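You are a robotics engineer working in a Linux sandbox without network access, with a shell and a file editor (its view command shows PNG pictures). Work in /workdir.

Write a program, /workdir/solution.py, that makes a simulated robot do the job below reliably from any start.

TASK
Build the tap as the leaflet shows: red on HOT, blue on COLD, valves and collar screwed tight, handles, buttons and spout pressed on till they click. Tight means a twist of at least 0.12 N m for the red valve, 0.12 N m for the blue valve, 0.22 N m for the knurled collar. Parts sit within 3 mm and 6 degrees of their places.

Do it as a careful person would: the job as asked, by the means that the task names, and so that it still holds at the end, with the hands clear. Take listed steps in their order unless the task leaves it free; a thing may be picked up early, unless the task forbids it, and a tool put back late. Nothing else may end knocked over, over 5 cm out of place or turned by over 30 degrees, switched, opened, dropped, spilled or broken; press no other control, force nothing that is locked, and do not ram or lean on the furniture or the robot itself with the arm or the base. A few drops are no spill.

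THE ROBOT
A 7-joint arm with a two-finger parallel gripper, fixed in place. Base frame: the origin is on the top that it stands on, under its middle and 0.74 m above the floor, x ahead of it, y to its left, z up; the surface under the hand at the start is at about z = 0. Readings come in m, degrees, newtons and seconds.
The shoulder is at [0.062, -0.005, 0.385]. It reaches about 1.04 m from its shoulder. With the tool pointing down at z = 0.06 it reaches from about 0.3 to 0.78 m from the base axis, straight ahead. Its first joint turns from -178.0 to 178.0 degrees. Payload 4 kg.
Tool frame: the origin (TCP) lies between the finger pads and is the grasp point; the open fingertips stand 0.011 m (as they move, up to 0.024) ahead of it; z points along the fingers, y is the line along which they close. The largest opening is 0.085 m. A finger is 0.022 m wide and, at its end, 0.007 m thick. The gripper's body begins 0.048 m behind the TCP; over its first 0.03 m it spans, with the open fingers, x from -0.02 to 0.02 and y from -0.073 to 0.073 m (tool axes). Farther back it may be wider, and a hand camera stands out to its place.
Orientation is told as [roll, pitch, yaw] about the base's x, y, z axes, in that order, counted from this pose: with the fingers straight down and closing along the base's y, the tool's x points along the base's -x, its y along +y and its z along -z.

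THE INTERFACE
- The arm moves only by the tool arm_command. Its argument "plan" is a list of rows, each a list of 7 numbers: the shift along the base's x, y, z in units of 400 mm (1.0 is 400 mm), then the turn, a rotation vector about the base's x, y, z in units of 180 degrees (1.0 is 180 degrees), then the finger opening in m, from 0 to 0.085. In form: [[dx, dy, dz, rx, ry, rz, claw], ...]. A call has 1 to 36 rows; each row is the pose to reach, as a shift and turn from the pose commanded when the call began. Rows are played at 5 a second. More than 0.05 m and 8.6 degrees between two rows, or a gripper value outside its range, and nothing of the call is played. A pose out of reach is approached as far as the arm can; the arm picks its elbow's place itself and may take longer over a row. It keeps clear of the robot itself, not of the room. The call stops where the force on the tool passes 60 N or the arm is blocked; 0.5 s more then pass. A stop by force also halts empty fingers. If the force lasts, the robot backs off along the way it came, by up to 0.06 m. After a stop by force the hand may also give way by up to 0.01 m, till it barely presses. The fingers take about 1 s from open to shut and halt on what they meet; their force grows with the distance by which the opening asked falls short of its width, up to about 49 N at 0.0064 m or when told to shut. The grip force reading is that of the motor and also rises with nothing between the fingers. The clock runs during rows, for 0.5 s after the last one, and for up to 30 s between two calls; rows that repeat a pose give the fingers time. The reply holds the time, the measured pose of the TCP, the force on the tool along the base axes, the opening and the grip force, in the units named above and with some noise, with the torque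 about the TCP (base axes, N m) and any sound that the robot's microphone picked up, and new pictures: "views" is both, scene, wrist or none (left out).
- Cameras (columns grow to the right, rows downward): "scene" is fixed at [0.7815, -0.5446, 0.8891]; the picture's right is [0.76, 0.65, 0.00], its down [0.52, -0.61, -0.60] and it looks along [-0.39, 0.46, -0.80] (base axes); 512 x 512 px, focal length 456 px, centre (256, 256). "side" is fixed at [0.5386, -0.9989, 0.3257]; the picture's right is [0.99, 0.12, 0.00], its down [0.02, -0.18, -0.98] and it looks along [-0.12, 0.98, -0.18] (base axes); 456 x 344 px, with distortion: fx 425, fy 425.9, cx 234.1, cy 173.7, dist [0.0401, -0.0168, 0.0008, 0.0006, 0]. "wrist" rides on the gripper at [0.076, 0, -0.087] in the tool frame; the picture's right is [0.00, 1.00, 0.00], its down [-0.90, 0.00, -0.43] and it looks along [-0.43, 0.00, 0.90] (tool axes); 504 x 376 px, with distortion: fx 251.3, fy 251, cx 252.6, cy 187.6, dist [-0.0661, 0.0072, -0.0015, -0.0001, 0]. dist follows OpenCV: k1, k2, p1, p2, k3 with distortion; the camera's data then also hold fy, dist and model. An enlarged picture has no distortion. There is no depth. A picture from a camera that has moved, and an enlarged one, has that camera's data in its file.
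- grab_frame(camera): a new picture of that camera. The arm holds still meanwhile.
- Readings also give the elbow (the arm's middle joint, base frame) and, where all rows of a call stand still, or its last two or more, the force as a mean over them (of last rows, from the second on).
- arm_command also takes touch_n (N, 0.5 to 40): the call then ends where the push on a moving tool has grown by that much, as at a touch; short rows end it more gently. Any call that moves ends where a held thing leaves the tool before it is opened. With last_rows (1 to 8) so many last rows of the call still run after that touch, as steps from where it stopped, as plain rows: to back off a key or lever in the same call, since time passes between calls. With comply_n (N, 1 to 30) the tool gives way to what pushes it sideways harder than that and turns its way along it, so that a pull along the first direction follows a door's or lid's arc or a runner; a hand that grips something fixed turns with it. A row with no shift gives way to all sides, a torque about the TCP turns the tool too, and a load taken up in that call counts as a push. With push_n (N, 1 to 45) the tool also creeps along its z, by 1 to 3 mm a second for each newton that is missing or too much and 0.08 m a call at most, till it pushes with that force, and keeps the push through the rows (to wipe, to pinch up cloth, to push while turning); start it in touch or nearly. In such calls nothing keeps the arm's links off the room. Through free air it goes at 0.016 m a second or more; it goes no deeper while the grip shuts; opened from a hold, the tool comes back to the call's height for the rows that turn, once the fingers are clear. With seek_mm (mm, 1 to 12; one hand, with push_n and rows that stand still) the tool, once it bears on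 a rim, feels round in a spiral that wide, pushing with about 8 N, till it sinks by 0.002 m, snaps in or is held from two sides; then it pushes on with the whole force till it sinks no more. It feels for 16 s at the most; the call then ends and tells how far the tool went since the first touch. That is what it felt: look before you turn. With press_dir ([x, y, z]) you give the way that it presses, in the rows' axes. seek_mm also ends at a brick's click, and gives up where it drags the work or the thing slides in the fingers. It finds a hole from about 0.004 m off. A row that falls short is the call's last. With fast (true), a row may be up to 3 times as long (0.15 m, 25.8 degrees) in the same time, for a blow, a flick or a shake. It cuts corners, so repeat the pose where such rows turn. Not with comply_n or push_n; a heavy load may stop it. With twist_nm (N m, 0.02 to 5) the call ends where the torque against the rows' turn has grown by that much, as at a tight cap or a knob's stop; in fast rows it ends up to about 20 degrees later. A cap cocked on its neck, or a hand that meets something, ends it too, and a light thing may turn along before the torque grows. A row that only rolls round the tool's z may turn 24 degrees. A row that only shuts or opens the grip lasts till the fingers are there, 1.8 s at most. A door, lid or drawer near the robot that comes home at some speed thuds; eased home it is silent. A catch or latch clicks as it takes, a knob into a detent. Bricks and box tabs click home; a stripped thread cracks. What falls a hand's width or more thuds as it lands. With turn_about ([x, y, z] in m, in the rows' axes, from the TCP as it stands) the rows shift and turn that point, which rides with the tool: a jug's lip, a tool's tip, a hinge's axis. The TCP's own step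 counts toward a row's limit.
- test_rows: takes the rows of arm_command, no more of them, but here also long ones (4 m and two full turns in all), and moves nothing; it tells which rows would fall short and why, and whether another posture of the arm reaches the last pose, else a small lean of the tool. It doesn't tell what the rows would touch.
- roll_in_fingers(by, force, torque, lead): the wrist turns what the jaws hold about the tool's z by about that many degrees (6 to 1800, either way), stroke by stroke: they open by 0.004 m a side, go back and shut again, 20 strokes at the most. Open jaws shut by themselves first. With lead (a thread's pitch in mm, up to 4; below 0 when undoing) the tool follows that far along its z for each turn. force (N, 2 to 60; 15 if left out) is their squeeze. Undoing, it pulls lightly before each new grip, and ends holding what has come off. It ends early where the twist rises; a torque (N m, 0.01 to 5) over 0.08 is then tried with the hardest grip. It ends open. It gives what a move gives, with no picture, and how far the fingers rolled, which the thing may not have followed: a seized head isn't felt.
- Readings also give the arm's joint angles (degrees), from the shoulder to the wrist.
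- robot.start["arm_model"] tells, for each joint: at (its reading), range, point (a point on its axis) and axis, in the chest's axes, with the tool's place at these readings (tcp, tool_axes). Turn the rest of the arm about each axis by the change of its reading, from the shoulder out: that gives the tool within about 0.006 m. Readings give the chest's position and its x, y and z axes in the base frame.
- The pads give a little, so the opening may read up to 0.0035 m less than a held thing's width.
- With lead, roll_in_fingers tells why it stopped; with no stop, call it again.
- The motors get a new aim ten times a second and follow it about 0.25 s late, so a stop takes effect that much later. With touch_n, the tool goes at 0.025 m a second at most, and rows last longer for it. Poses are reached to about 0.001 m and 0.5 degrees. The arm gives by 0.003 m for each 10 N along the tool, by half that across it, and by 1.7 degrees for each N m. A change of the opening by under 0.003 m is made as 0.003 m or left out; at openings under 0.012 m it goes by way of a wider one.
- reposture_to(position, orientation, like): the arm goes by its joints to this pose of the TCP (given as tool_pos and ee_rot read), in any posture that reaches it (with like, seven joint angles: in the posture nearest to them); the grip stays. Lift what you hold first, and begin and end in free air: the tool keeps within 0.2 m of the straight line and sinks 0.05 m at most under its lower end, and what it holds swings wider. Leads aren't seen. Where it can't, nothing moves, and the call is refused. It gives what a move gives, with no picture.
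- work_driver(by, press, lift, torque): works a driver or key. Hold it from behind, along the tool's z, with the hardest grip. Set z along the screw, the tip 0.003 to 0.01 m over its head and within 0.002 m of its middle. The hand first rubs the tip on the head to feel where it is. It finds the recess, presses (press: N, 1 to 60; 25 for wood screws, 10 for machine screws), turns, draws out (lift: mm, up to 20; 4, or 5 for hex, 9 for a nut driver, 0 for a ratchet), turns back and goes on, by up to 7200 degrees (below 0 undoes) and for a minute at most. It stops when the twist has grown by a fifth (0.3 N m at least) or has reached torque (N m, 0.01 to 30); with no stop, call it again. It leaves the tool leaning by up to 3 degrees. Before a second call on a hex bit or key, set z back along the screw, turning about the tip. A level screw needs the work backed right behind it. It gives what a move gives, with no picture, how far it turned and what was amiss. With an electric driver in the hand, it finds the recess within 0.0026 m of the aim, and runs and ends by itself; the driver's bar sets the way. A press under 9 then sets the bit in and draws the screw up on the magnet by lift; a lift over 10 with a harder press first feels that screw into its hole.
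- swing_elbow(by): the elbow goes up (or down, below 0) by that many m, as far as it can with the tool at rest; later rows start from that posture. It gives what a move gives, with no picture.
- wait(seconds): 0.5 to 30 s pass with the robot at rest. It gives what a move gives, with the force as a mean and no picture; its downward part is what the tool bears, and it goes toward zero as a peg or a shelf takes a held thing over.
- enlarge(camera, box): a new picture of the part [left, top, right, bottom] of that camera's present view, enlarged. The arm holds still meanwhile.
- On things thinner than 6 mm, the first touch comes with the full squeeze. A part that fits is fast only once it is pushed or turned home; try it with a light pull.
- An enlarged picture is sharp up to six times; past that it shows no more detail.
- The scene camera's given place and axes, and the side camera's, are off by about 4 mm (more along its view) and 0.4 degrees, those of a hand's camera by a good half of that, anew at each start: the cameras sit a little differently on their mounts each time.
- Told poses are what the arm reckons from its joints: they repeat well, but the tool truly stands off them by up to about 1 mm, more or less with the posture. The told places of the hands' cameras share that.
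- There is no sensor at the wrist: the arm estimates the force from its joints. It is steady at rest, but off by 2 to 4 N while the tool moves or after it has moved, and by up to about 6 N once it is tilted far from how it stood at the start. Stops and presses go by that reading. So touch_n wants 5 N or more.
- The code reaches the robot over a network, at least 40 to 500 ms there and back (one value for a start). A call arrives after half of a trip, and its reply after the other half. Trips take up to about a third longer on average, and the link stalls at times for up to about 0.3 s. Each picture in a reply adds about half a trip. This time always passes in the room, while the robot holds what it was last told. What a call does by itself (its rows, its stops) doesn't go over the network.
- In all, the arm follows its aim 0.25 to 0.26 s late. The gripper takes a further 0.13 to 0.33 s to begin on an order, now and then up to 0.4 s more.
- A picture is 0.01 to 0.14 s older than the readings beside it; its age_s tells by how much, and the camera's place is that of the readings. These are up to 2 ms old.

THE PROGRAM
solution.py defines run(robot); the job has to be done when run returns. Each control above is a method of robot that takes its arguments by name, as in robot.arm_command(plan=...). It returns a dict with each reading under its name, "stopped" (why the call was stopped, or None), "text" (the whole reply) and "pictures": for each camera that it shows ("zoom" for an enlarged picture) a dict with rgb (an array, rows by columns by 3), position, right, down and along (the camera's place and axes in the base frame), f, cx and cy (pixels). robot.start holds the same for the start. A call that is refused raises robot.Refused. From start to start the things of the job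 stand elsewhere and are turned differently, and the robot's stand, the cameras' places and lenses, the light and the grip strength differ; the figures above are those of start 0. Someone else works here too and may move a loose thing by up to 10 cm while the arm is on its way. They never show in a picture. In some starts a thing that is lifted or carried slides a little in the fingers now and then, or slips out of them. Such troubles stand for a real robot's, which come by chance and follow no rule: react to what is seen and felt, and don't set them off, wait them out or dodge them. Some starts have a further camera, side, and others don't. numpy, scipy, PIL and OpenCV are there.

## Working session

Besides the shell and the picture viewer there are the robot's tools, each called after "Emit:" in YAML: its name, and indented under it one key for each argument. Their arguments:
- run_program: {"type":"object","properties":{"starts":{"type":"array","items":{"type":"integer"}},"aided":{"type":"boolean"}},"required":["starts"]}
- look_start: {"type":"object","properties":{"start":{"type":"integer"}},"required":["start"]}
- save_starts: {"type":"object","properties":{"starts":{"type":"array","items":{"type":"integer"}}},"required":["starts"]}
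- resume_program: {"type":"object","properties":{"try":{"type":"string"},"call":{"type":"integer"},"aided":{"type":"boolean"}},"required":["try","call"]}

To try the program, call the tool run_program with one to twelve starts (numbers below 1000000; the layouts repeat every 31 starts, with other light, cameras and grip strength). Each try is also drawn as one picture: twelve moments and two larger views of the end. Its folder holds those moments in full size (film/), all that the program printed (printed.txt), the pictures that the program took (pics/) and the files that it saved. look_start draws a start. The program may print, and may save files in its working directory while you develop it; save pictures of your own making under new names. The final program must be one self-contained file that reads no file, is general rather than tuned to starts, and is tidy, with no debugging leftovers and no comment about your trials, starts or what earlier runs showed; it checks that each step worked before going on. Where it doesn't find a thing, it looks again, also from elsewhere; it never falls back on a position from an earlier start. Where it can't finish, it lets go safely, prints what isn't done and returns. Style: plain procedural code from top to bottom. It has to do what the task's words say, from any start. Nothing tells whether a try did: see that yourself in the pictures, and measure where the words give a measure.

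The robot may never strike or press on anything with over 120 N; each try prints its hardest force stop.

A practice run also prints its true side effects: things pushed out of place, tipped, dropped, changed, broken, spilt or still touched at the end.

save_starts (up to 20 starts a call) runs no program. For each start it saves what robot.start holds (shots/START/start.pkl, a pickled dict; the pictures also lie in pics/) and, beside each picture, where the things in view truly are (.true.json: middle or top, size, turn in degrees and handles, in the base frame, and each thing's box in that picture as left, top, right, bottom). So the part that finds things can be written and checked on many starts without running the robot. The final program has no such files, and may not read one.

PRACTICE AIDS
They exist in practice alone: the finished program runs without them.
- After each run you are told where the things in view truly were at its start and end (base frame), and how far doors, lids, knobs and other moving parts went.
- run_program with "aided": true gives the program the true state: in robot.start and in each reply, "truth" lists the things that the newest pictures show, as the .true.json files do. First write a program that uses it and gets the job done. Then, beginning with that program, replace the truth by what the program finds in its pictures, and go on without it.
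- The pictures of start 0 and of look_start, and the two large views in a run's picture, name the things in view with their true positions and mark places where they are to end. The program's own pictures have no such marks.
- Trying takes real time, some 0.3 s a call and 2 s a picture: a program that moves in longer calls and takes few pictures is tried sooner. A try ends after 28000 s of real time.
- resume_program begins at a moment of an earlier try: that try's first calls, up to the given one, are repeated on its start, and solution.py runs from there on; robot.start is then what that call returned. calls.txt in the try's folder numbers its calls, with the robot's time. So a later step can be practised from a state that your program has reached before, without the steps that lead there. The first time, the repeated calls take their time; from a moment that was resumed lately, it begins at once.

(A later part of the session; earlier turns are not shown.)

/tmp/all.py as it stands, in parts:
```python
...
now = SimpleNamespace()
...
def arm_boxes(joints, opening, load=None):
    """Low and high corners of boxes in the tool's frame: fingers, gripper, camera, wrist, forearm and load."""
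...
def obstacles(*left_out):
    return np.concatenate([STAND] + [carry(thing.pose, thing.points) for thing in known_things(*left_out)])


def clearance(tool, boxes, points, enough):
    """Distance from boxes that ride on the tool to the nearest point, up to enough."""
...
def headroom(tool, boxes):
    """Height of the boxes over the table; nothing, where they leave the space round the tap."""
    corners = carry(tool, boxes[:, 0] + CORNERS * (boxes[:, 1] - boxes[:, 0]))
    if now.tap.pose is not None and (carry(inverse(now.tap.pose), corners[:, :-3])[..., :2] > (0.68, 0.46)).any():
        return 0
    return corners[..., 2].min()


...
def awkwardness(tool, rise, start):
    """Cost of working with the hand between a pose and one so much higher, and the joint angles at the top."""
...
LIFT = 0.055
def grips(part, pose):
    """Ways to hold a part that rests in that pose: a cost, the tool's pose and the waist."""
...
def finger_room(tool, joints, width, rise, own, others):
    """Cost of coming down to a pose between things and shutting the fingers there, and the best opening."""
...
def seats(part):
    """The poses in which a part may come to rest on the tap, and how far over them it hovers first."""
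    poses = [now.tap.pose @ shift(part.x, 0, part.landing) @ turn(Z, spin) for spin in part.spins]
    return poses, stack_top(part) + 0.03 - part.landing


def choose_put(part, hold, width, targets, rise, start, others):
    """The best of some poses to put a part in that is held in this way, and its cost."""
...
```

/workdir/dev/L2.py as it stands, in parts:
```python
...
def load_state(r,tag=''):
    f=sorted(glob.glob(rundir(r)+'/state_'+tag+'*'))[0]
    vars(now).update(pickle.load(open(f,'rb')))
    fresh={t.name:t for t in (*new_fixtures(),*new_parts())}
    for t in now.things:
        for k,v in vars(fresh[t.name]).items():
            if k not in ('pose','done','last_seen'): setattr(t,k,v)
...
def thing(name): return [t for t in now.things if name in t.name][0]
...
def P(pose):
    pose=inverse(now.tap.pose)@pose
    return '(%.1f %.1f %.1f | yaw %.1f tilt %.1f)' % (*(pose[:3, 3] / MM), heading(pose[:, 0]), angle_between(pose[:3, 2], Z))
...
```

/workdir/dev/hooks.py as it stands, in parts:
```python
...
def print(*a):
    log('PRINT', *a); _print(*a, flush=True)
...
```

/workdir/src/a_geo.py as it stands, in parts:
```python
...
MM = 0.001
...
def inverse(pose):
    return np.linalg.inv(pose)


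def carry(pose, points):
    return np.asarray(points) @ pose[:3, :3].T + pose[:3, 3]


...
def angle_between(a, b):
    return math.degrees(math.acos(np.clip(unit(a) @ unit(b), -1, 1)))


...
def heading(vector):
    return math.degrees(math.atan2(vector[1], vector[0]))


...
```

```bash
cd /workdir && cat src/b_see.py src/e_look.py
```

```text
# ---------------------------------------------------------------- pictures

def camera_pose(picture):
    pose = shift(picture['position'])
    axes = np.array([picture['right'], picture['down'], picture['along']], float).T
    pose[:3, :3] = Rotation.from_matrix(axes).as_matrix()
    return pose


def pixels(view, points):
    local = carry(inverse(view.pose), points)
    return view.f * local[..., :2] / np.maximum(local[..., 2:], 1e-3) + view.centre


def rays(view, uv):
    return np.c_[(uv - view.centre) / view.f, np.ones(len(uv))]


def on_level(view, uv, height):
    way = rays(view, uv) @ view.pose[:3, :3].T
    return view.pose[:3, 3] + way * (height - view.pose[2, 3]) / np.minimum(way[:, 2:], -1e-3)


def in_picture(view, uv, border=0):
    return ((uv >= border) & (uv < np.array(view.rgb.shape[1::-1]) - border)).all(-1)


def gradient_tensor(rgb):
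    smooth = cv2.GaussianBlur(rgb.astype(np.float32), (0, 0), 0.9)
    gx, gy = cv2.Sobel(smooth, -1, 1, 0) / 8, cv2.Sobel(smooth, -1, 0, 1) / 8
    return np.dstack([(gx * gx - gy * gy).sum(2), 2 * (gx * gy).sum(2)])


def cast(view, mesh, uv):
    """Depth and paint of the mesh's nearest face at each pixel."""
    local = placed(mesh, inverse(view.pose))
    reach = (local['normals'] * local['faces'][:, 0]).sum(1)
    corners = view.f * local['faces'][..., :2] / np.maximum(local['faces'][..., 2:], 1e-3) + view.centre
    keep = (reach < 0) & (corners.max(1) >= uv.min(0)).all(1) & (corners.min(1) <= uv.max(0)).all(1)
    corners, span = corners[keep], np.roll(corners[keep], -1, axis=1) - corners[keep]
    lines = np.stack([span[..., 1], -span[..., 0],
                      span[..., 0] * corners[..., 1] - span[..., 1] * corners[..., 0]], 0).transpose(2, 0, 1)
    inside = (np.c_[uv, np.ones(len(uv))] @ lines >= -1e-6).all(0)
    slope = rays(view, uv) @ local['normals'][keep].T
    depth = np.c_[np.where(inside, reach[keep] / np.minimum(slope, -1e-9), np.inf), np.full(len(uv), 1e3)]
    return depth.min(1), np.append(local['paint'][keep], BACKGROUND)[depth.argmin(1)]


def contour(view, mesh, spacing, cover=None):
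    """Points on the edges of a mesh that the camera can see, and their normals in the picture."""
    edges = mesh['edges']
    facing = np.einsum('eij,ej->ei', mesh['sides'], view.pose[:3, 3] - edges.mean(1)) > 0
    edges = edges[np.where(mesh['sharp'], facing.any(1), facing[:, 0] != facing[:, 1])]
    ends = pixels(view, edges)
    run = np.append(0, np.cumsum(np.minimum(norm(ends[:, 1] - ends[:, 0]), 1000)))
    along = np.interp(np.arange(spacing / 2, run[-1], spacing), run, np.arange(len(run)))
    index = along.astype(int)
    points = edges[index, 0] + (edges[index, 1] - edges[index, 0]) * (along - index)[:, None]
    normals = unit(ends[index, 1] - ends[index, 0])[:, ::-1] * [1, -1]
    uv = pixels(view, points)
    seen = in_picture(view, uv, 3)
    if seen.any():
        depth = cast(view, joined(mesh, cover) if cover else mesh, uv[seen])[0]
        seen[seen] = carry(inverse(view.pose), points[seen])[:, 2] < depth + 0.4 * MM
    return points[seen], normals[seen]


def edge_offsets(view, uv, normals, width):
    """For each contour point, how far along its normal the picture has an edge, and how surely."""
    steps = np.arange(-int(2.5 * width) - 2, int(2.5 * width) + 3)
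    at = (uv[:, None] + normals[:, None] * steps[:, None] - 0.5).astype(np.float32)
    tensor = cv2.remap(view.tensor, at, None, cv2.INTER_LINEAR)
    nx, ny = normals[:, :1], normals[:, 1:]
    aligned = tensor[..., 0] * (nx * nx - ny * ny) + tensor[..., 1] * 2 * nx * ny
    strength = np.sqrt(np.maximum(aligned, 0))
    before, here, after = strength[:, :-2], strength[:, 1:-1], strength[:, 2:]
    peak = (here > before) & (here >= after) & (aligned > 0.7 * norm(tensor))[:, 1:-1]
    offsets = steps[1:-1] + np.clip(0.5 * (before - after) / np.minimum(before + after - 2 * here, -1e-6), -1, 1)
    weights = peak * ramp(here, view.grain, 3 * view.grain) * np.exp(-0.5 * (offsets / width) ** 2)
    return (weights * offsets).sum(1) / (weights.sum(1) + 1e-9), weights.max(1)


def fit(views, mesh, pose, play, start=2 * MM, axes=np.eye(4), others=(), sway=(0, 0, 0, 0, 0, 0)):
    """Move a mesh till its edges lie on those in the pictures.

    play is how far it may be off: three shifts and three turns, along the given axes. sway is the same
    for the camera on its mount. Returns the pose and the share of the contour that was found.
    """
    scale = np.array([*play, *sway]) * np.tile(np.repeat([1, math.pi / 180], 3), 2)
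    middle = middle_of(mesh)
    covers = [joined(view.arm, *others) for view in views]
    moved = np.zeros(12)
    for blur in np.geomspace(start, 0.15 * MM, 6):
        outlines = [contour(view, placed(mesh, pose), 4, cover) for view, cover in zip(views, covers)]
        outlines = [(view, carry(inverse(pose), points), normals)
                    for view, (points, normals) in zip(views, outlines) if len(points) > 10]
        if not outlines:
            return pose, 0.0
        for _ in range(4):
            pivot = carry(pose, middle)
            matrix, target, found = np.eye(12), -moved, []
            for view, points, normals in outlines:
                points = carry(pose, points)
                uv, local = pixels(view, points), carry(inverse(view.pose), points)
                width = max(blur * view.f / local[:, 2].mean(), 1.0)
                offsets, weights = edge_offsets(view, uv, normals, width)
                seen = np.c_[normals * view.f, -((uv - view.centre) * normals).sum(1)] / local[:, 2:]
                push = seen @ view.pose[:3, :3].T
                rows = np.c_[push @ axes[:3, :3], np.cross(points - pivot, push) @ axes[:3, :3],
                             -seen, -np.cross(local, seen)] * scale / width
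                matrix = matrix + 0.1 * (rows.T * weights) @ rows
                target = target + 0.1 * (rows.T * weights) @ offsets / width
                found.append(weights)
            step = np.linalg.solve(matrix, target)
            moved = moved + step
            slide, spin, camera_slide, camera_spin = (step * scale).reshape(4, 3)
            pose = shift(pivot + axes[:3, :3] @ slide) @ turn(axes[:3, :3] @ spin, 180 / math.pi) @ shift(-pivot) @ pose
            for view in views:
                view.pose = view.pose @ shift(camera_slide) @ turn(camera_spin, 180 / math.pi)
    return pose, float(np.concatenate(found).mean())


def new_view(picture, pose, grey, arm):
    tensor = gradient_tensor(picture['rgb'])
    grain = max(1.5, 2.5 * math.sqrt(np.percentile(norm(tensor), 30)))
    return SimpleNamespace(rgb=picture['rgb'], pose=pose, f=picture['f'], tensor=tensor, grain=grain, grey=grey,
                           centre=np.array([picture['cx'], picture['cy']], float), arm=arm, layers={},
                           clear=np.ones(tensor.shape[:2], np.float32))


def common_colour(rgb):
    return np.median(np.log(rgb[rgb.max(2) > 70] + 12.0), axis=0)


def hide(view, mesh, border):
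    """Mark what a mesh covers in the picture, and so many pixels round it, as telling nothing."""
    local = placed(mesh, inverse(view.pose))
    front = ((local['normals'] * local['faces'][:, 0]).sum(1) < 0) & (local['faces'][..., 2] > 0.01).all(1)
    covered = np.zeros(view.clear.shape, np.uint8)
    for corners in np.round(8 * pixels(view, mesh['faces'][front]) - 4).astype(np.int32):
        cv2.fillConvexPoly(covered, corners, 1, shift=3)
    view.clear[cv2.dilate(covered, None, iterations=border) > 0] = 0


def evidence(rgb, grey):
    """Layers from -1 to 1: for each paint how far a pixel speaks for it, then the direction of edges."""
    r, g, b = np.moveaxis(np.log(rgb.astype(np.float32) + 12) - grey, 2, 0)
    lit = ramp(np.maximum(r, b), -1.6, -1.2)
    red, blue = lit * ramp(r - 1.25 * g + 0.25 * b, 0.2, 0.4), lit * ramp(b - r, 0.25, 0.55)
    warm = lit * ramp(r - b, 0.08, 0.24) * ramp(r - g, -0.03, 0.03) * (1 - red)
    gold = warm * ramp(g - b, 0.25, 0.5)
    surround = np.log(cv2.medianBlur(rgb[..., 1], 31) + 12.0) - grey[1]
    white = ramp(g - surround, 0.04, 0.22) * (1 - ramp(r - b, 0.12, 0.24))
    tensor = gradient_tensor(rgb)
    strength = np.sqrt(norm(tensor))
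    edges = tensor * (ramp(strength, 2, 10) / (strength ** 2 + 1e-6))[..., None]
    printed = ramp(cv2.blur(ramp(strength, 3, 8), (7, 7)), 0.2, 0.6) * (1 - gold)
    paints = [warm + gold, 2 * red, 2 * blue, 2 * white, 2 * warm - gold, 2 * printed,
              np.maximum(2 - warm - gold - 2 * red - 2 * blue, 0), 1 + 0 * g]
    return np.dstack([np.dstack(paints) - 1, edges]).astype(np.float32)


def layers_at(view, point, step):
    """The picture's evidence at about one pixel for each step at that point, and its scale."""
    scale = min(1.0, 2 ** (round(2 * math.log2(norm(point - view.pose[:3, 3]) / (view.f * step))) / 2))
    if scale not in view.layers:
        view.layers[scale] = evidence(cv2.resize(view.rgb, None, fx=scale, fy=scale, interpolation=cv2.INTER_AREA),
                                      view.grey)
    clear = cv2.resize(view.clear, None, fx=scale, fy=scale, interpolation=cv2.INTER_AREA)
    return np.pad(view.layers[scale] * clear[..., None], ((1, 1), (1, 1), (0, 0))), scale


def paint_samples(view, mesh, count, cover=None):
    """Points spread over what the camera sees of a mesh and just round it, with their paints."""
    corners = pixels(view, mesh['faces'].reshape(-1, 3))
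    low, high = corners.min(0), corners.max(0)
    spacing = math.sqrt((high - low).prod() / count)
    grid = np.stack(np.meshgrid(*[np.arange(a - 1.5 * spacing, b + 2 * spacing, spacing)
                                  for a, b in zip(low, high)]), axis=-1)
    uv = grid.reshape(-1, 2)
    shaded = (mesh['paint'] == WHITE) & (mesh['normals'][:, 2] < 0.6)
    depth, paints = cast(view, dict(mesh, paint=np.where(shaded, PLAIN, mesh['paint'])), uv)
    on = paints != BACKGROUND
    keep = cv2.dilate(on.reshape(grid.shape[:2]).astype(np.uint8), None, iterations=2).ravel() > 0
    depth[~on] = depth[on].max(initial=0.01)
    if cover:
        keep &= cast(view, cover, uv)[0] > depth
    keep &= paints != PLAIN
    return carry(view.pose, rays(view, uv) * depth[:, None])[keep], paints[keep]


def search(view, mesh, poses, step, reach):
    """Slide each pose over the table by up to reach; returns the score and pose of the best match."""
    layers, scale = layers_at(view, carry(poses[0], middle_of(mesh)), step)
    line = np.arange(-reach, reach + step / 2, step)
    slides = np.stack(np.meshgrid(line, line, 0), axis=-1).reshape(-1, 3)
    lens = np.array([[view.f * scale, 0, view.centre[0] * scale + 1], [0, view.f * scale, view.centre[1] * scale + 1],
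                     [0, 0, 1]]) @ view.pose[:3, :3].T
    best = (-1, poses[0])
    for pose in poses:
        shown = placed(mesh, pose)
        spots, paints = paint_samples(view, shown, 130)
        rim, normals = contour(view, shown, 2 / scale)
        if len(rim) < 8:
            continue
        points = np.concatenate([spots, rim]) - view.pose[:3, 3]
        u, v, w = (lens @ points.T).astype(np.float32)[..., None] + (lens @ slides.T).astype(np.float32)[:, None]
        cells = (np.clip(v / w, 0, len(layers) - 1).astype(int) * layers.shape[1]
                 + np.clip(u / w, 0, layers.shape[1] - 1).astype(int)) * layers.shape[2]
        weights = 1 / np.bincount(paints)[paints] / len(set(paints))
        colour = weights @ layers.take(cells[:len(spots)] + paints[:, None])
        nx, ny = normals.T
        edges = ((nx * nx - ny * ny) @ layers.take(cells[len(spots):] + 8)
                 + 2 * nx * ny @ layers.take(cells[len(spots):] + 9)) / len(rim)
        scores = 0.3 * colour + 0.7 * edges
        if scores.max() > best[0]:
            best = (scores.max(), shift(slides[scores.argmax()]) @ pose)
    return best


def blobs(view, paint, height, step, spacing, within):
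    """Places at that height, the strongest first, where the picture shows a paint."""
    layers, scale = layers_at(view, on_level(view, np.array([view.rgb.shape[1::-1]]) / 2, height)[0], step)
    strength = cv2.GaussianBlur(np.maximum(layers[..., paint], 0), (0, 0), 1.5)
    rows, columns = np.nonzero(strength > 0.1)
    points = on_level(view, (np.c_[columns, rows] - 0.5) / scale, height)[np.argsort(-strength[rows, columns])]
    points, places = points[within(points)], []
    while len(points):
        places.append(points[0])
        points = points[norm(points - points[0]) > spacing]
    return places


def colour_match(view, mesh, others=()):
    """From 0 to 1, how well the least fitting of a mesh's paints shows in the picture."""
    layers, scale = layers_at(view, middle_of(mesh), MM)
    spots, paints = paint_samples(view, mesh, 500, joined(view.arm, *others))
    uv = pixels(view, spots)
    seen = in_picture(view, uv, 1) & (paints != BACKGROUND)
    columns, rows = (uv[seen] * scale + 1).astype(int).T
    values, paints = layers[rows, columns, paints[seen]], paints[seen]
    return min([(1 + values[paints == p].mean()) / 2 for p in set(paints) if (paints == p).sum() > 5], default=0)


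def letter_turn(view, button, paint):
    """By how many degrees a button must be turned about its axis for x to be its letter's right, and how surely."""
    x, y = np.meshgrid(*[np.arange(-5.5, 5.55, 0.1)] * 2)
    if paint == RED:
        ink = (abs(x) < 3.3) & (abs(y) < 4) & ((abs(x) > 1.6) | (abs(y) < 0.7))
    else:
        ink = (abs(np.hypot(x, y) - 2.9) < 0.75) & ((x < 0) | (abs(y) > 1.2))
    letter = cv2.GaussianBlur(ink.astype(np.float32), (0, 0), 2)[8:-8, 8:-8]
    face, green = np.dstack([x, y, 16 + 0 * x]) * MM, view.rgb[..., 1].astype(np.float32)
    scores = []
    for degrees in range(-180, 180):
        uv = pixels(view, carry(button @ turn(Z, degrees), face)) - 0.5
        patch = cv2.remap(green, uv.astype(np.float32), None, cv2.INTER_LINEAR)
        scores.append(cv2.matchTemplate(patch, letter, cv2.TM_CCOEFF_NORMED).max())
    return int(np.argmax(scores)) - 180, max(scores)


def ink_share(view, labels, others):
    """How much of the labels' places shows their colours."""
    layers, scale = layers_at(view, middle_of(labels), 0.5 * MM)
    spots, paints = paint_samples(view, labels, 6000)
    uv = pixels(view, spots)
    seen = in_picture(view, uv, 1) & (paints != BACKGROUND)
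    columns, rows = (uv[seen] * scale + 1).astype(int).T
    return np.maximum(layers[rows, columns, paints[seen]], 0).sum() / max(seen.sum(), 1)


# ---------------------------------------------------------------- finding

LIKE_ENOUGH = 0.45


def new_camera(name, picture):
    pose = camera_pose(picture)
    return SimpleNamespace(
        mount=inverse(now.tool) @ pose if name == 'wrist' else pose, fix=np.eye(4), grey=common_colour(picture['rgb']),
        lens=np.array([[picture['f'], 0, picture['cx']], [0, picture['f'], picture['cy']], [0, 0, 1]]),
        distortion=np.array(picture.get('dist', np.zeros(5))), size=np.array(picture['rgb'].shape[1::-1], float))


def look(name, point=None, window=0.0):
    """A new view through a camera: all of it, or a window of that height round a point."""
    camera = now.cameras[name]
    middle = half = camera.size / 2
    if point is not None:
        pose = (now.tool if name == 'wrist' else np.eye(4)) @ camera.mount @ camera.fix
        local = np.maximum(carry(inverse(pose), point), (-1, -1, 0.02))
        half = half * np.clip(window * camera.lens[0, 0] * norm(local) / local[2] ** 2 / camera.size[1], 1 / 6, 1)
        middle = cv2.projectPoints(local, np.zeros(3), np.zeros(3), camera.lens, camera.distortion)[0].ravel()
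        middle = np.clip(middle, half, camera.size - half)
    box = np.clip([middle - half, middle + half], 0, camera.size).ravel()
    picture = now.robot.enlarge(camera=name, box=box.tolist())['pictures']['zoom']
    boxes = arm_boxes(now.joints, now.width)[:7 if name == 'wrist' else None] / MM
    arm = placed(joined(*[block(*box.T, PLAIN) for box in boxes]), now.tool)
    view = new_view(picture, camera_pose(picture) @ camera.fix, camera.grey, arm)
    view.camera = name
    hide(view, arm, 2)
    return view


def other_meshes(*left_out):
    meshes = [placed(thing.rough, thing.pose) for thing in known_things(*left_out)]
    if now.held and all(now.held is not thing for thing in left_out):
        meshes.append(placed(now.held.rough, now.tool @ now.hold))
    return meshes


def on_table(points):
    if now.tap.pose is None:
        return norm(points) < 1.1
    return (abs(carry(inverse(now.tap.pose), points)[:, :2]) < (0.65, 0.42)).all(1)


def likeness(views, thing, pose, play, start, axes=np.eye(4)):
    """Fit a thing near that pose. Returns how like the pictures it is, from 0 to 1, and the fitted pose."""
    others = other_meshes(thing)
    pose, edges = fit(views, thing.mesh, pose, play, start, axes, others)
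    return min(edges, colour_match(views[0], placed(thing.mesh, pose), others) + 0.15), pose


def examine(view, thing, poses, reach):
    """The best fit for a thing that rests within reach of one of these poses, and its likeness."""
    pose = search(view, thing.rough, poses, thing.step / 2, reach)[1]
    centre = centre_of(thing, pose)
    poses = [shift(centre) @ turn(Z, yaw) @ shift(-centre) @ pose for yaw in (0, -3, 3, -6, 6)]
    pose = search(view, thing.rough, poses, thing.step / 3, 2 * thing.step)[1]
    tip = {'valve': 5, 'spout': 2, 'tap': 0.1, 'leaflet': 0.1}.get(thing.kind, 1.5)
    return likeness([view], thing, pose, [4 * MM, 4 * MM, 1.5 * MM, tip, tip, 4], thing.step)


def rough_matches(view, thing, rests):
    """Scores and poses of where a thing may be in a wide view, the best first."""
    if thing.kind == 'leaflet':
        places = carry(now.tap.pose, [(x, y, 0) for x in (-0.2, 0, 0.2) for y in (0.2, 0.4)])
    else:
        places = blobs(view, thing.paint, centre_of(thing, rests[0])[2], thing.step, 0.8 * thing.reach, on_table)
    matches = [search(view, thing.rough, [shift(*place[:2], 0) @ rest for rest in rests], thing.step, thing.reach)
               for place in places[:40]]
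    return sorted(matches, key=lambda match: -match[0])


def find_in(camera, wanted, tumbled=False):
    """Look for things in a camera's whole view, and make sure of each in a close view."""
    view = look(camera)
    for mesh in other_meshes():
        hide(view, mesh, 1)
    for thing in wanted:
        facing = turn(Z, heading(now.tap.pose[:, 0]) if thing.kind == 'leaflet' else 0)
        rests = [facing @ rest for rest in thing.rests + (thing.tumbles if tumbled else [])]
        tried = [centre_of(other) for other in known_things() if other.size < 0.1]
        for score, pose in rough_matches(view, thing, rests)[:6]:
            centre = centre_of(thing, pose)
            if score < 0.2 or any(norm(centre - place) < 0.012 for place in tried):
                continue
            tried.append(centre)
            here = [shift(*centre[:2], 0) @ rest for rest in rests] if thing.size < 0.1 else [pose]
            score, pose = examine(look(camera, centre, thing.size + 0.025), thing, here, 4 * thing.step)
            if score > LIKE_ENOUGH:
                thing.pose = pose
                hide(view, placed(thing.rough, pose), 1)
                break


def view_from_above(point, distance, turned_by=0):
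    """Take the wrist camera to where it looks down on a point."""
    mount = now.cameras['wrist'].mount
    aim = carry(mount, distance * Z)
    side = heading(point - SHOULDER) + turned_by
    options = list(itertools.product(range(-180, 180, 30), (0, 15, 30, 45, 60)))
    go_to_any([hand_pose(point, side + more, tilt) @ shift(-aim) for more, tilt in options],
              [abs(more) / 60 for more, _ in options])


def find(wanted, tumbled=False):
    """Find things with the scene camera, and with the wrist camera from more and more places."""
    def missing():
        return [thing for thing in wanted if thing.pose is None]

    find_in('scene', missing(), tumbled)
    places = [carry(now.tap.pose, (x, y, 0)) for y in (0.12, -0.2) for x in (0, -0.33, 0.33)]
    hints = [thing.last_seen * (1, 1, 0) for thing in missing() if thing.last_seen is not None]
    if hints:
        places = hints[:1] + sorted(places, key=lambda place: norm(place - hints[0]))
    for index, place in enumerate(places):
        if not missing():
            break
        try:
            view_from_above(place, 0.3 if hints and index == 0 else 0.42)
        except Mishap:
            continue
        find_in('wrist', missing(), tumbled)
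        if missing() and index % 3 == 0:
            find_in('scene', missing(), tumbled)


def find_tap():
    """Find the tap in the scene camera's view and tell its HOT side by the labels; the arm makes way if need be."""
    tap, labels = now.tap, labels_mesh()
    for side in (None, 0, -60, 60):
        if side is not None:
            move(lifted(now.tool, max(0.4 - now.tool[2, 3], 0)))
            swing(np.array([side, -5, 0, 95, 0, 90, 0]))
        tap.pose = None
        find_in('scene', [tap])
        if tap.pose is not None:
            view = look('scene', centre_of(tap), 0.3)
            ways = [tap.pose, tap.pose @ turn(Z, 180)]
            inks = [ink_share(view, placed(labels, pose), other_meshes()) for pose in ways]
            if max(inks) > 2 * min(inks) + 0.03:
                tap.pose = ways[np.argmax(inks)]
                return
    tap.pose = None
    raise Mishap('the tap was not found')


def correct_camera(views, play, sway, start):
    """Fit the tap and the camera's mount together."""
    told = views[0].pose
    body = body_mesh(32) if views[0].camera == 'wrist' else now.tap.mesh
    now.tap.pose, edges = fit(views, body, now.tap.pose, play, start, others=other_meshes(now.tap), sway=sway)
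    camera = now.cameras[views[0].camera]
    camera.fix = camera.fix @ inverse(told) @ views[0].pose
    return edges


def measure_tap():
    """Look at the tap from all round, to learn its place and how the cameras truly sit."""
    tap, views = now.tap, []
    tap.pose = shift(*tap.pose[:2, 3], 0) @ turn(Z, heading(tap.pose[:, 0]))
    set_fingers(0.085)
    outwards = heading(tap.pose[:3, 3] - SHOULDER)
    for side, tilt in ((-120, 0), (0, 0), (120, 0), (60, -30)):
        options = list(itertools.product((0, -20, 20, -40, 40), (0.16, 0.2, 0.25)))
        go_to_any([hand_pose(carry(tap.pose, (0, 0, 0.06)), outwards + side + more, tilt) @ shift(0, 0, 0.06 - height)
                   for more, height in options], [abs(more) / 10 + 30 * height for more, height in options])
        if not views:
            tap.pose = search(look('wrist'), tap.rough, [tap.pose], 1.5 * MM, 0.025)[1]
        views += [look('wrist', carry(tap.pose, (x, 0, 0.05)), 0.085) for x in (-0.09, 0, 0.09)]
    if correct_camera(views, [5 * MM, 5 * MM, 0.3 * MM, 0.03, 0.03, 1], [3 * MM] * 3 + [0.4] * 3, 3 * MM) < 0.3:
        raise Mishap('the tap does not look as it should')
    views = [look('scene', carry(tap.pose, (x, 0, 0.03)), 0.18) for x in (-0.07, 0.07)]
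    correct_camera(views, [0] * 6, [6 * MM] * 3 + [0.4] * 3, 8 * MM)


def get_to_know_the_table():
    find_tap()
    find([now.leaflet])
    measure_tap()
    score, pose = examine(look('scene'), now.leaflet, [now.leaflet.pose], 0.03) if now.leaflet.pose is not None else (0, None)
    if score > LIKE_ENOUGH:
        now.leaflet.pose = pose
    order = ['spout', 'rack', 'handle', 'collar', 'shroud', 'valve', 'button', 'liner']
    wanted = sorted([thing for thing in now.things if thing.kind in order], key=lambda thing: order.index(thing.kind))
    find(wanted)
    if wanted[0].pose is not None:
        now.holder.pose = shift(*wanted[0].pose[:2, 3], 0) @ turn(Z, heading(wanted[0].pose[:, 0]))
```

```bash
cd /workdir && cat src/g_job.py src/h_run.py; for f in dev/hooks.py dev/r_all.py dev/mk.sh dev/mon.py dev/L2.py dev/p1.py; do echo "#### $f"; cat $f; done; ls runs
```

```text
# ---------------------------------------------------------------- handling a part

def with_letter(view, part, pose):
    """A button's pose with x along its letter's right; other parts keep theirs."""
    if part.kind != 'button':
        return pose
    degrees, sureness = letter_turn(view, pose, part.paint)
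    return pose @ turn(Z, wrapped(degrees, 360 / len(part.spins))) if sureness > 0.5 else pose


def lose(part, reason):
    part.last_seen, part.pose = now.tool[:3, 3] if now.held else centre_of(part), None
    now.held = None
    raise Mishap(reason)


def look_again(part):
    """Measure a loose part and its neighbours from close by."""
    view = look('wrist', centre_of(part), part.size + 0.04)
    score, pose = examine(view, part, [part.pose], 0.012)
    if score < LIKE_ENOUGH:
        lose(part, 'it is not where it was')
    part.pose = with_letter(view, part, pose)


def pick_up(part):
    for _ in range(4):
        grip, planned = plan_pick(part), part.pose
        set_fingers(grip.opening)
        travel(lifted(part.pose @ inverse(grip.hold), LIFT), grip.joints)
        look_again(part)
        if part.kind == 'button':
            grip.hold = grip.hold @ turn(Z, heading((inverse(planned) @ part.pose)[:, 0]))
        tool, others = part.pose @ inverse(grip.hold), obstacles(part)
        targets = (part.detour, LIFT) if part.detour else seats(part)
        opening = finger_room(tool, now.joints, grip.width, LIFT, carry(part.pose, part.points), others)[1]
        if (opening and miss(lifted(tool, LIFT)) < 0.012
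                and choose_put(part, grip.hold, grip.width, *targets, now.joints, others)[1]):
            break
    else:
        raise Mishap('no grip suits it')
    set_fingers(opening)
    settle(lifted(tool, 0.03))
    move(tool, step=0.005, touch_n=12)
    if miss(tool) > 3 * MM:
        move(lifted(tool, LIFT))
        raise Mishap('the fingers met something on the way down')
    set_fingers(0)
    if not -5 * MM < now.width - grip.width < 2.5 * MM:
        set_fingers(opening)
        move(lifted(tool, LIFT))
        raise Mishap('the fingers did not close on it')
    now.held, now.hold, now.held_width = part, inverse(now.tool) @ part.pose, now.width
    now.hold[1, 3] = grip.hold[1, 3]
    move(lifted(tool, LIFT), step=0.02)


def check_hold(part):
    if now.width < now.held_width - 5 * MM:
        lose(part, 'it slipped out of the fingers')


def measure_hold(part, more_views=()):
    """See how the part truly sits between the fingers."""
    check_hold(part)
    expected = now.tool @ now.hold
    views = [look('wrist', centre_of(part, expected), part.size + 0.02), *more_views]
    best = likeness(views, part, expected, [2 * MM, 0.3 * MM, MM, 1, 2, 1], 2 * MM, now.tool)
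    if best[0] < 0.6:
        pads = now.tool @ shift(0, 0, fingertip(now.width) - 8 * MM)
        slid = [pads @ shift(x * MM, 0, z * MM) @ turn(Y, degrees) @ inverse(pads) @ expected
                for x in range(-9, 10, 3) for z in range(-3, 13, 3) for degrees in range(-30, 31, 10)]
        pose = search(views[0], part.rough, slid, part.step / 2, 0)[1]
        best = max(best, likeness(views, part, pose, [3 * MM, 0.3 * MM, 3 * MM, 1, 6, 2], 2 * MM, now.tool),
                   key=lambda match: match[0])
    if best[0] < 0.3:
        raise Mishap('it cannot be made out between the fingers')
    now.hold = inverse(now.tool) @ with_letter(views[0], part, best[1])


def column_in(view, part):
    """The tap's pose, corrected by where this view shows the column that a part goes on."""
    below = [other for other in now.parts if other.done and other.x == part.x]
    stack = joined(column_mesh(part.x / MM, 32), *[placed(other.mesh, inverse(now.tap.pose) @ other.pose) for other in below])
    pose, edges = fit([view], stack, now.tap.pose, [MM, MM, 0.1 * MM, 0, 0, 0], 1.5 * MM, others=other_meshes(now.tap, *below))
    return pose if edges > 0.3 else now.tap.pose


def let_go(part, opening, rise):
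    """Ease off, open the fingers and lift the hand."""
    if now.force[2] > 6:
        move(lifted(now.tool, (now.force[2] - 3) * 0.3 * MM))
    part.pose, now.held = now.tool @ now.hold, None
    set_fingers(opening)
    move(lifted(now.tool, rise), step=0.02)


def put_on_table(part, poses):
    put = choose_put(part, now.hold, now.width, poses, LIFT, now.joints, obstacles())[1]
    if not put:
        raise Mishap('there is no room to put it down')
    travel(lifted(put.target, LIFT) @ inverse(now.hold), put.joints)
    measure_hold(part)
    tool = put.target @ inverse(now.hold)
    settle(lifted(tool, 0.012), MM)
    move(lifted(tool, -4 * MM), step=2 * MM, touch_n=6)
    let_go(part, put.opening, LIFT)
    part.last_seen, part.pose = centre_of(part), None


def press_home(part, **options):
    """Push harder and harder on what the hand bears on, until it clicks."""
    for force in (15, 25, 35, 45):
        if not now.clicked:
            stand_still(12, push_n=force, **options)


def put_on_tap(part, put, feel):
    """Bring the held part over its column, line the two up in the wrist camera's view and lower it."""
    travel(lifted(put.target, put.rise) @ inverse(now.hold), put.joints)
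    view = look('wrist', carry(now.tap.pose, (part.x, 0, stack_top(part) - 0.005)), 0.085)
    measure_hold(part, [view])
    target = column_in(view, part) @ inverse(now.tap.pose) @ put.target
    tool = target @ inverse(now.hold)
    opening = finger_room(tool, now.joints, now.width, put.rise, carry(target, part.points), obstacles())[1]
    if not opening or miss(lifted(tool, put.rise)) > 0.02:
        raise Mishap('it sits differently in the fingers')
    now.clicked = False
    settle(lifted(tool, put.rise - 0.026), 0.45 * MM)
    move(lifted(tool, -3 * MM), step=2 * MM, touch_n=10)
    check_hold(part)
    if feel and now.tool[2, 3] - tool[2, 3] > 2.5 * MM:
        stand_still(5, push_n=12, seek_mm=4, press_dir=[0, 0, -1])
    if now.tool[2, 3] - tool[2, 3] > 2.5 * MM:
        move(lifted(tool, put.rise), step=0.02)
        raise Mishap('it does not go on')
    if part.kind == 'spout':
        press_home(part, press_dir=[0, 0, -1])
    let_go(part, opening, max(put.rise, 0.045))


def deliver(part, attempt):
    """Take the held part to the tap or, where this grip will not do, to the table."""
    check_hold(part)
    put = None
    if not part.detour:
        put = choose_put(part, now.hold, now.width, *seats(part), now.joints, obstacles())[1]
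    if put:
        return put_on_tap(part, put, feel=attempt > 0)
    part.pose = now.tool @ now.hold
    put_on_table(part, part.detour or table_poses(part, free_spot(part, obstacles()), now.tool[:3, 1]))


def stand_over(part, opening):
    """Bring the hand upright over a part on the tap."""
    set_fingers(opening)
    top = carry(part.pose, part.points)[:, 2].max()
    above = carry(now.tap.pose, (part.x, 0, top + 0.05))
    sides = heading(now.tool[:, 0]) + np.arange(-180, 180, 15)
    return go_to_any([hand_pose(above, side) for side in sides], abs(np.arange(-180, 180, 15)) / 200)


def inspect(part):
    """Measure how a part sits on its column."""
    view = look('wrist', centre_of(part) - 0.01 * Z, part.size + 0.05)
    tap = column_in(view, part)
    score, pose = max((likeness([view], part, lifted(part.pose, rise), [MM, MM, 2 * MM, 2, 2, 5], 2 * MM)
                       for rise in (0, 3 * MM, -3 * MM)), key=lambda match: match[0])
    if score < 0.35:
        lose(part, 'it is not on its column')
    part.pose = now.tap.pose @ inverse(tap) @ with_letter(view, part, pose)


def sits(part, height, slack):
    """Whether a part stands on its column, rightly turned and no more than slack above that height."""
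    if part.pose is None or now.held:
        return False
    pose = inverse(now.tap.pose @ shift(part.x, 0, 0)) @ part.pose
    twist = abs(wrapped(heading(pose[:, 0]), 360 / len(part.spins))) if part.spins is not ROUND else 0
    return (norm(pose[:2, 3]) < 2.5 * MM and part.home - 3 * MM < pose[2, 3] < height + slack
            and angle_between(pose[:3, 2], Z) < 6 and twist < 4)


def screw_tight(part):
    width, tips, torque = (0.0277, 23 * MM, 0.35) if part.kind == 'valve' else (0.043, 10 * MM, 0.45)
    set_fingers(width + 0.016)
    tool = hand_pose(carry(now.tap.pose, (part.x, 0, 0)), heading(now.tool[:, 0]))
    tool[2, 3] = part.pose[2, 3] + tips + fingertip(width)
    settle(lifted(tool, 0.025))
    move(tool, step=0.005, touch_n=12)
    if miss(tool) > 3 * MM:
        raise Mishap('the fingers met something on the way down')
    settle(tool)
    stops = 0
    for _ in range(8):
        command('roll_in_fingers', by=90 if stops else 720, force=30, torque=torque, lead=1.5)
        now.opening = now.width
        stops = stops + 1 if 'twist' in (now.stop or '') else 0
        if stops == 2:
            break
    part.pose = lifted(part.pose, now.tool[2, 3] - tool[2, 3])
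    move(lifted(now.tool, 0.06))
    return stops == 2


def press_on(part):
    length = part.mesh['faces'][..., 2].max()
    opening = 0.021 if part.kind == 'liner' else 0
    set_fingers(opening)
    tool = hand_pose(carry(now.tap.pose, (part.x, 0, part.home + length + fingertip(opening))), heading(now.tool[:, 0]))
    settle(lifted(tool, part.landing - part.home + 0.008))
    move(tool, step=2 * MM, touch_n=8)
    for force in (15, 25, 35, 45):
        stand_still(12, push_n=force)
        if now.clicked or part.kind == 'liner' and now.tool[2, 3] - tool[2, 3] < MM:
            break
    rest = now.tool[2, 3] - tool[2, 3]
    part.pose = lifted(part.pose, now.tap.pose[2, 3] + part.home + rest - part.pose[2, 3])
    move(lifted(now.tool, 0.05))
    set_fingers(0.06)
    return now.clicked or rest < MM


def fasten(part):
    """Returns whether the part was felt or heard to be fast."""
    if part.kind in ('valve', 'collar'):
        return screw_tight(part)
    if part.kind in ('handle', 'button', 'liner') and not now.clicked:
        return press_on(part)
    return part.kind == 'shroud' or now.clicked


def install(part):
    """Do one step of the leaflet, trying again after each mishap."""
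    for attempt in range(10):
        try:
            if part.pose is None:
                set_fingers(0.085)
                find([part], tumbled=part.last_seen is not None)
                if part.pose is None:
                    raise Mishap('it was not found')
            if not sits(part, part.landing, 3 * MM):
                if not now.held:
                    pick_up(part)
                deliver(part, attempt)
                if part.pose is None:
                    continue
            stand_over(part, max(now.opening, 0.05))
            inspect(part)
            if not sits(part, part.landing, 3 * MM):
                raise Mishap('it does not sit right')
            fast = fasten(part)
            inspect(part)
            if not fast or not sits(part, part.home, 2 * MM):
                raise Mishap('it is not home')
            spin = heading((inverse(now.tap.pose) @ part.pose)[:, 0])
            part.pose, part.done = now.tap.pose @ shift(part.x, 0, part.home) @ turn(Z, spin), True
            return
        except Mishap as mishap:
            print(f'{part.name}: {mishap}')


def begin(robot):
    now.robot, now.clicked, now.held, now.hold, now.opening = robot, False, None, None, 0.085
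    take_readings(robot.start)
    now.cameras = {name: new_camera(name, robot.start['pictures'][name]) for name in ('scene', 'wrist')}
    now.tap, now.leaflet, now.rack, now.holder = new_fixtures()
    now.parts = new_parts()
    now.things = [now.tap, now.leaflet, now.rack, now.holder, *now.parts]
#### dev/hooks.py


# ======== development hooks
import time as _time, pickle as _pickle, os as _os
from PIL import Image as _Image
np.set_printoptions(precision=4, suppress=True, linewidth=200)
_D = SimpleNamespace(t0=_time.time(), c0=_time.process_time(), sim=0.0, n=0, calls=0, save=True)
def log(*a):
    with open('log.txt', 'a') as f:
        _print('[%4d c%-3d r%-4d cpu%-3d]' % (_D.sim, _D.calls, _time.time() - _D.t0, _time.process_time() - _D.c0), *a, file=f)
_print = print
def print(*a):
    log('PRINT', *a); _print(*a, flush=True)
def _p(pose):
    if now.tap.pose is not None: pose = inverse(now.tap.pose) @ pose
    return '(%.1f %.1f %.1f | yaw %.1f tilt %.1f)' % (*(pose[:3, 3] / MM), heading(pose[:, 0]), angle_between(pose[:3, 2], Z))
def _overlay(view, mesh, others, tag):
    im = np.ascontiguousarray(view.rgb).copy()
    pts, n = contour(view, mesh, 4, joined(view.arm, *others))
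    if len(pts):
        uv = pixels(view, pts); o, w = edge_offsets(view, uv, n, 1.0)
        for (u, v), ww in zip(uv, w):
            cv2.circle(im, (int((u - .5) * 16), int((v - .5) * 16)), 8, (0, 255, 0) if ww > 0.4 else (255, 0, 255), -1, cv2.LINE_AA, 4)
    cv2.putText(im, tag, (4, 14), 0, 0.45, (0, 0, 0), 3); cv2.putText(im, tag, (4, 14), 0, 0.45, (255, 255, 0), 1)
    _D.n += 1
    _Image.fromarray(im).save('fit_%03d.jpg' % _D.n, quality=88)
def _wrap(name, after=None, before=None):
    f = globals().get(name)
    if f is None: return
    def g(*a, **k):
        if before: before(*a, **k)
        r = f(*a, **k)
        if after: after(r, *a, **k)
        return r
    globals()[name] = g
def _cmd(r, control, **k):
    _D.sim = r['time']; _D.calls += 1
    extra = {a: b for a, b in k.items() if a not in ('plan', 'position', 'orientation', 'like')}
    notes = [l for l in r['text'].split('\n') if l.split(':')[0] not in ('time', 'tool_pos', 'ee_rot', 'force', 'ft_torque', 'gripper_width', 'finger_force', 'joint angles', 'elbow', 'chest position', 'chest axes', 'mean force') and not l.startswith('joints allow')]
    log('   .', control[:5], len(k.get('plan', [])), _p(now.tool @ turn(X, 180)), 'w%.1f' % (now.width / MM), 'F', now.force, 'J', np.round(now.joints).astype(int), extra or '', '>> ' + ' | '.join(notes) if notes else '')
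_wrap('command', _cmd)
def _look(r, *a, **k):
    _D.calls += 1; r.number = _D.calls
    if r.camera == 'wrist':
        m = inverse(now.cameras['wrist'].mount @ now.cameras['wrist'].fix) @ inverse(now.tool) @ r.pose
        log('      look', np.round(m[:3, 3] / MM, 1), np.round(turn_between(np.eye(4), m), 2))
_wrap('look', _look)
def _fit(r, views, mesh, pose, play, start=0, axes=None, others=(), sway=None):
    if _D.save:
        for v in views: _overlay(v, placed(mesh, r[0]), others, 'c%d e%.2f' % (v.number, r[1]))
    d = inverse(pose) @ r[0]
    log('      fit #%d c%d edges %.2f moved' % (_D.n, views[0].number, r[1]), np.round((carry(r[0], middle_of(mesh)) - carry(pose, middle_of(mesh))) / MM, 1), np.round(turn_between(pose, r[0]), 1))
_wrap('fit', _fit)
_wrap('likeness', lambda r, views, thing, *a, **k: log('    like', views[0].camera, thing.name, '%.2f' % r[0], _p(r[1])))
_wrap('ink_share', lambda r, *a: log('    ink %.3f' % r))
_wrap('letter_turn', lambda r, *a: log('    letter', r))
_wrap('correct_camera', lambda r, views, *a: log('  camera', views[0].camera, now.cameras[views[0].camera].fix[:3, 3] / MM, turn_between(np.eye(4), now.cameras[views[0].camera].fix), 'tap', now.tap.pose[:3, 3], heading(now.tap.pose[:, 0]), now.tap.pose[:3, 2]))
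_wrap('find_in', lambda r, camera, wanted, *a: log('  find_in', camera, 'missing:', [t.name for t in wanted if t.pose is None]))
def _known(*a):
    for t in now.things:
        log('  KNOWN', t.name, None if t.pose is None else (centre_of(t), round(heading(t.pose[:, 0]), 1), _p(t.pose)))
_wrap('get_to_know_the_table', _known)
def _dump(tag):
    _pickle.dump({k: v for k, v in vars(now).items() if k != 'robot'}, open('state_%s_c%d.pkl' % (tag, _D.calls), 'wb'))

_wrap('install', lambda r, part: log('=== end', part.name, part.done), lambda part: (_dump('%02d' % [p.name for p in now.parts].index(part.name)), log('=== install', part.name)))
def _grip(r, part):
    t = part.pose @ inverse(r.hold)
    log('  plan', part.name, 'tool', _p(t @ turn(X, 180)), 'camup %.2f' % t[2, 0], 'width', r.width, 'open', r.opening, 'J', np.round(r.joints), 'detour' if part.detour else '')
_wrap('plan_pick', _grip)
_wrap('measure_hold', lambda r, *a: log('  hold', np.round(now.hold[:3, 3] / MM, 1), np.round(now.hold[:3, 2], 3)), lambda *a: log('  hold before', np.round(now.hold[:3, 3] / MM, 1), np.round(now.hold[:3, 2], 3)))
_wrap('inspect', lambda r, part: log('  INSPECT', part.name, _p(part.pose)))
_wrap('let_go', None, lambda part, *a: log('  LETGO', part.name, _p(now.tool @ now.hold)))
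_wrap('fasten', lambda r, part: log('  FASTEN', part.name, r, _p(part.pose)))
def _resume(robot, path):
    begin(robot)
    fresh = {t.name: t for t in now.things}
    vars(now).update(_pickle.load(open(path, 'rb')))
    for t in now.things:
        for k, v in vars(fresh[t.name]).items():
            if k not in ('pose', 'done', 'last_seen', 'detour'): setattr(t, k, v)
    take_readings(robot.start) if 'tool_pos' in robot.start else None
#### dev/r_all.py
def run(robot):
    begin(robot)
    get_to_know_the_table()
    for part in now.parts:
        install(part)
        if not part.done:
            print('not done', part.name)
            break
    _dump('end')
    print('finished', int(_time.time() - _D.t0))
#### dev/mk.sh
#!/bin/bash
cd /workdir; cat src/*.py dev/hooks.py "$@" > solution.py; python -m py_compile solution.py && wc -l solution.py
#### dev/mon.py
import sys,glob
from PIL import Image
import numpy as np
sys.path.insert(0,'/workdir/dev')
run=glob.glob('/workdir/runs/'+sys.argv[1]+'*')[0]
ids=[]
for a in sys.argv[3:]:
    if '-' in a: x,y=a.split('-'); ids+=range(int(x),int(y)+1)
    else: ids.append(int(a))
ims=[np.array(Image.open(f'{run}/fit_{i:03d}.jpg')) for i in ids]
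cols=int(sys.argv[2]); h=max(i.shape[0] for i in ims); w=max(i.shape[1] for i in ims); rows=(len(ims)+cols-1)//cols
M=np.zeros((rows*h,cols*w,3),np.uint8)
for k,i in enumerate(ims): M[(k//cols)*h:(k//cols)*h+i.shape[0],(k%cols)*w:(k%cols)*w+i.shape[1]]=i
Image.fromarray(M).save('/tmp/a.png')
#### dev/L2.py
import glob,json,sys,os,pickle,re,time
sys.path.insert(0,'/workdir/dev')
src=''.join(open(f).read() for f in sorted(glob.glob('/workdir/src/[a-y]_*.py')))
open('/tmp/all.py','w').write(src); exec(compile(src,'/tmp/all.py','exec'))
from PIL import Image
np.set_printoptions(precision=4,suppress=True,linewidth=200)
NOARM=block((0,1),(0,1),(-900,-899),PLAIN)
def rundir(r): return glob.glob('/workdir/runs/'+r+'*')[0]
def loadp(f):
    p=json.load(open(f.replace('.png','.json'))); p['rgb']=np.array(Image.open(f).convert('RGB')); return p
def load_state(r,tag=''):
    f=sorted(glob.glob(rundir(r)+'/state_'+tag+'*'))[0]
    vars(now).update(pickle.load(open(f,'rb')))
    fresh={t.name:t for t in (*new_fixtures(),*new_parts())}
    for t in now.things:
        for k,v in vars(fresh[t.name]).items():
            if k not in ('pose','done','last_seen'): setattr(t,k,v)
def V(r,n,cam=None):
    calls=[int(l.split()[0]) for l in open(rundir(r)+'/calls.txt') if 'enlarge' in l]
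    p=loadp(sorted(glob.glob(rundir(r)+'/pics/*_zoom.png'),key=lambda f:int(os.path.basename(f).split('_')[0]))[calls.index(n)])
    cam=cam or ('scene' if p['rgb'].shape[0]==512 else 'wrist')
    c=now.cameras[cam]; v=new_view(p,camera_pose(p)@c.fix,c.grey,NOARM); v.camera=cam; return v
def thing(name): return [t for t in now.things if name in t.name][0]
def overlay(view,meshes,k=1,sp=3,cover=None):
    im=cv2.resize(view.rgb,None,fx=k,fy=k,interpolation=cv2.INTER_CUBIC)
    for m in meshes:
        pts,n=contour(view,m,sp,cover)
        if len(pts)==0: continue
        uv=pixels(view,pts); o,w=edge_offsets(view,uv,n,1.0)
        for (u,v),ww in zip(uv*k,w):
            cv2.circle(im,(int((u-.5)*16),int((v-.5)*16)),8,(0,255,0) if ww>0.4 else (255,0,255),-1,cv2.LINE_AA,4)
    return im
def montage(ims,out='/tmp/a.png',cols=3,labels=None):
    h=max(i.shape[0] for i in ims); w=max(i.shape[1] for i in ims)
    rows=(len(ims)+cols-1)//cols
    M=np.zeros((rows*h,cols*w,3),np.uint8)
    for k,i in enumerate(ims):
        if labels is not None:
            i=np.ascontiguousarray(i).copy(); cv2.putText(i,str(labels[k]),(4,16),0,0.5,(0,0,0),3); cv2.putText(i,str(labels[k]),(4,16),0,0.5,(255,255,0),1)
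        M[(k//cols)*h:(k//cols)*h+i.shape[0],(k%cols)*w:(k%cols)*w+i.shape[1]]=i
    Image.fromarray(M).save(out)
def P(pose):
    pose=inverse(now.tap.pose)@pose
    return '(%.1f %.1f %.1f | yaw %.1f tilt %.1f)' % (*(pose[:3, 3] / MM), heading(pose[:, 0]), angle_between(pose[:3, 2], Z))
def likes(r,word):
    out=[]
    for l in open(glob.glob(rundir(r)+'/log.txt')[0] if glob.glob(rundir(r)+'/log.txt') else rundir(r)+'/printed.txt'):
        m=re.search(r' c(\d+) .* like (\w+) (.*?) ([\d.]+) \(',l)
        if m and word in m[3]: out.append((int(m[1]),m[2],m[3],float(m[4])))
    return out
#### dev/p1.py
exec(open('/workdir/dev/L2.py').read())
for r in sys.argv[1:]:
    load_state(r); print('==',r)
    for part in now.parts:
        t=time.time()
        if part.kind=='valve': part.pose=part.pose
        try:
            g=plan_pick(part); T=part.pose@inverse(g.hold)
            tg=(part.detour,LIFT) if part.detour else seats(part)
            c,put=choose_put(part,g.hold,g.width,*tg,g.joints,obstacles(part)); T2=put.target@inverse(g.hold)
            print('%-22s %.1fs'%(part.name,time.time()-t),'DETOUR' if part.detour else '', 'pick tilt %.0f up %.1f w %.0f open %.0f'%(angle_between(T[:3,2],-Z),T[2,0],g.width/MM,g.opening/MM),g.joints.round(),'put tilt %.0f up %.1f open %.0f cost %.1f'%(angle_between(T2[:3,2],-Z),T2[2,0],put.opening/MM,c),put.joints.round())
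            now.joints=put.joints
        except Mishap as e: print(part.name,e,time.time()-t)
        part.pose=seats(part)[0][0]@shift(0,0,part.home-part.landing); part.done=True
002_start0
003_start0
004_start0
005_start0
006_start2
007_start2
008_start2
009_start2
010_start2
011_start2
012_start2
013_start2
014_start0
015_start0
015_start1
015_start2
015_start3
```

```bash
cd /workdir && cat > dev/p2.py <<'EOF'
exec(open('/workdir/dev/L2.py').read())
r=sys.argv[1]; load_state(r); part=thing(sys.argv[2])
print(P(part.pose), part.pose[:3,3], 'axis', part.pose[:3,2], 'tap', now.tap.pose[:3,3], heading(now.tap.pose[:,0]))
others=obstacles(part); own=carry(part.pose,part.points)
on_tap,rise=seats(part)
k=0
for extra,tool,place in grips(part,part.pose):
    if extra>place.cost: continue
    cost,joints=awkwardness(tool,LIFT,now.joints)
    hold=inverse(tool)@part.pose
    tilt=angle_between(tool[:3,2],-Z)
    puttilt=angle_between((on_tap[0]@inverse(hold))[:3,2],-Z)
    if puttilt>65: continue
    s='w%.1f tilt %.0f camup %.1f puttilt %.0f awk %.1f '%(place.width/MM,tilt,tool[2,0],puttilt,cost)
    if joints is not None:
        shut=arm_boxes(joints,place.width)
        s+='head %.1f clear %.1f own %.1f '%(headroom(tool,shut)/MM,clearance(tool,shut,others,0.02)/MM, clearance(tool,arm_boxes(joints,place.width+0.016),own,0.02)/MM)
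        s+=str(finger_room(tool,joints,place.width,LIFT,own,others))
        c,put=choose_put(part,hold,place.width,on_tap,rise,joints,others)
        s+=' put %.1f'%c
    print(s)
EOF
python dev/p2.py 015_start2 'red valve'; python dev/p2.py 015_start2 'blue valve'
```

```text
(-110.8 -280.2 13.4 | yaw -131.2 tilt 89.9) [ 0.5705 -0.2356  0.012 ] axis [-0.9982 -0.06   -0.0001] tap [ 0.4523  0.0416 -0.0012] 44.67413963508918
w27.7 tilt 30 camup 0.5 puttilt 60 awk 1.7 head 1.8 clear 11.2 own 9.9 (0.0, 0.0437) put inf
w27.7 tilt 45 camup 0.7 puttilt 45 awk 2.8 head 1.8 clear 4.0 own 9.9 (1.2504065842515213, 0.0437) put inf
w27.7 tilt 60 camup 0.9 puttilt 30 awk 4.4 head 1.8 clear 0.0 own 9.9 (inf, None) put inf
w27.7 tilt 30 camup -0.5 puttilt 60 awk 1.9 head 1.8 clear 11.2 own 9.9 (0.0, 0.0437) put inf
w27.7 tilt 45 camup -0.7 puttilt 45 awk 2.9 head 1.8 clear 4.0 own 9.9 (1.250406584251518, 0.0437) put inf
(39.5 -105.3 13.6 | yaw -111.7 tilt 90.7) [ 0.5545 -0.0055  0.0125] axis [-0.9204 -0.3907 -0.0131] tap [ 0.4523  0.0416 -0.0012] 44.67413963508918
w27.7 tilt 30 camup 0.5 puttilt 61 awk 1.7 head 1.7 clear 0.0 own 9.9 (inf, None) put inf
w27.7 tilt 45 camup 0.7 puttilt 46 awk 2.9 head 1.7 clear 0.0 own 9.9 (inf, None) put inf
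w27.7 tilt 60 camup 0.9 puttilt 31 awk 4.5 head 1.7 clear 0.0 own 9.9 (inf, None) put inf
w27.7 tilt 30 camup -0.5 puttilt 61 awk 2.0 head 1.7 clear 0.0 own 9.9 (inf, None) put inf
w27.7 tilt 45 camup -0.7 puttilt 46 awk 3.0 head 1.7 clear 0.0 own 9.9 (inf, None) put inf
```

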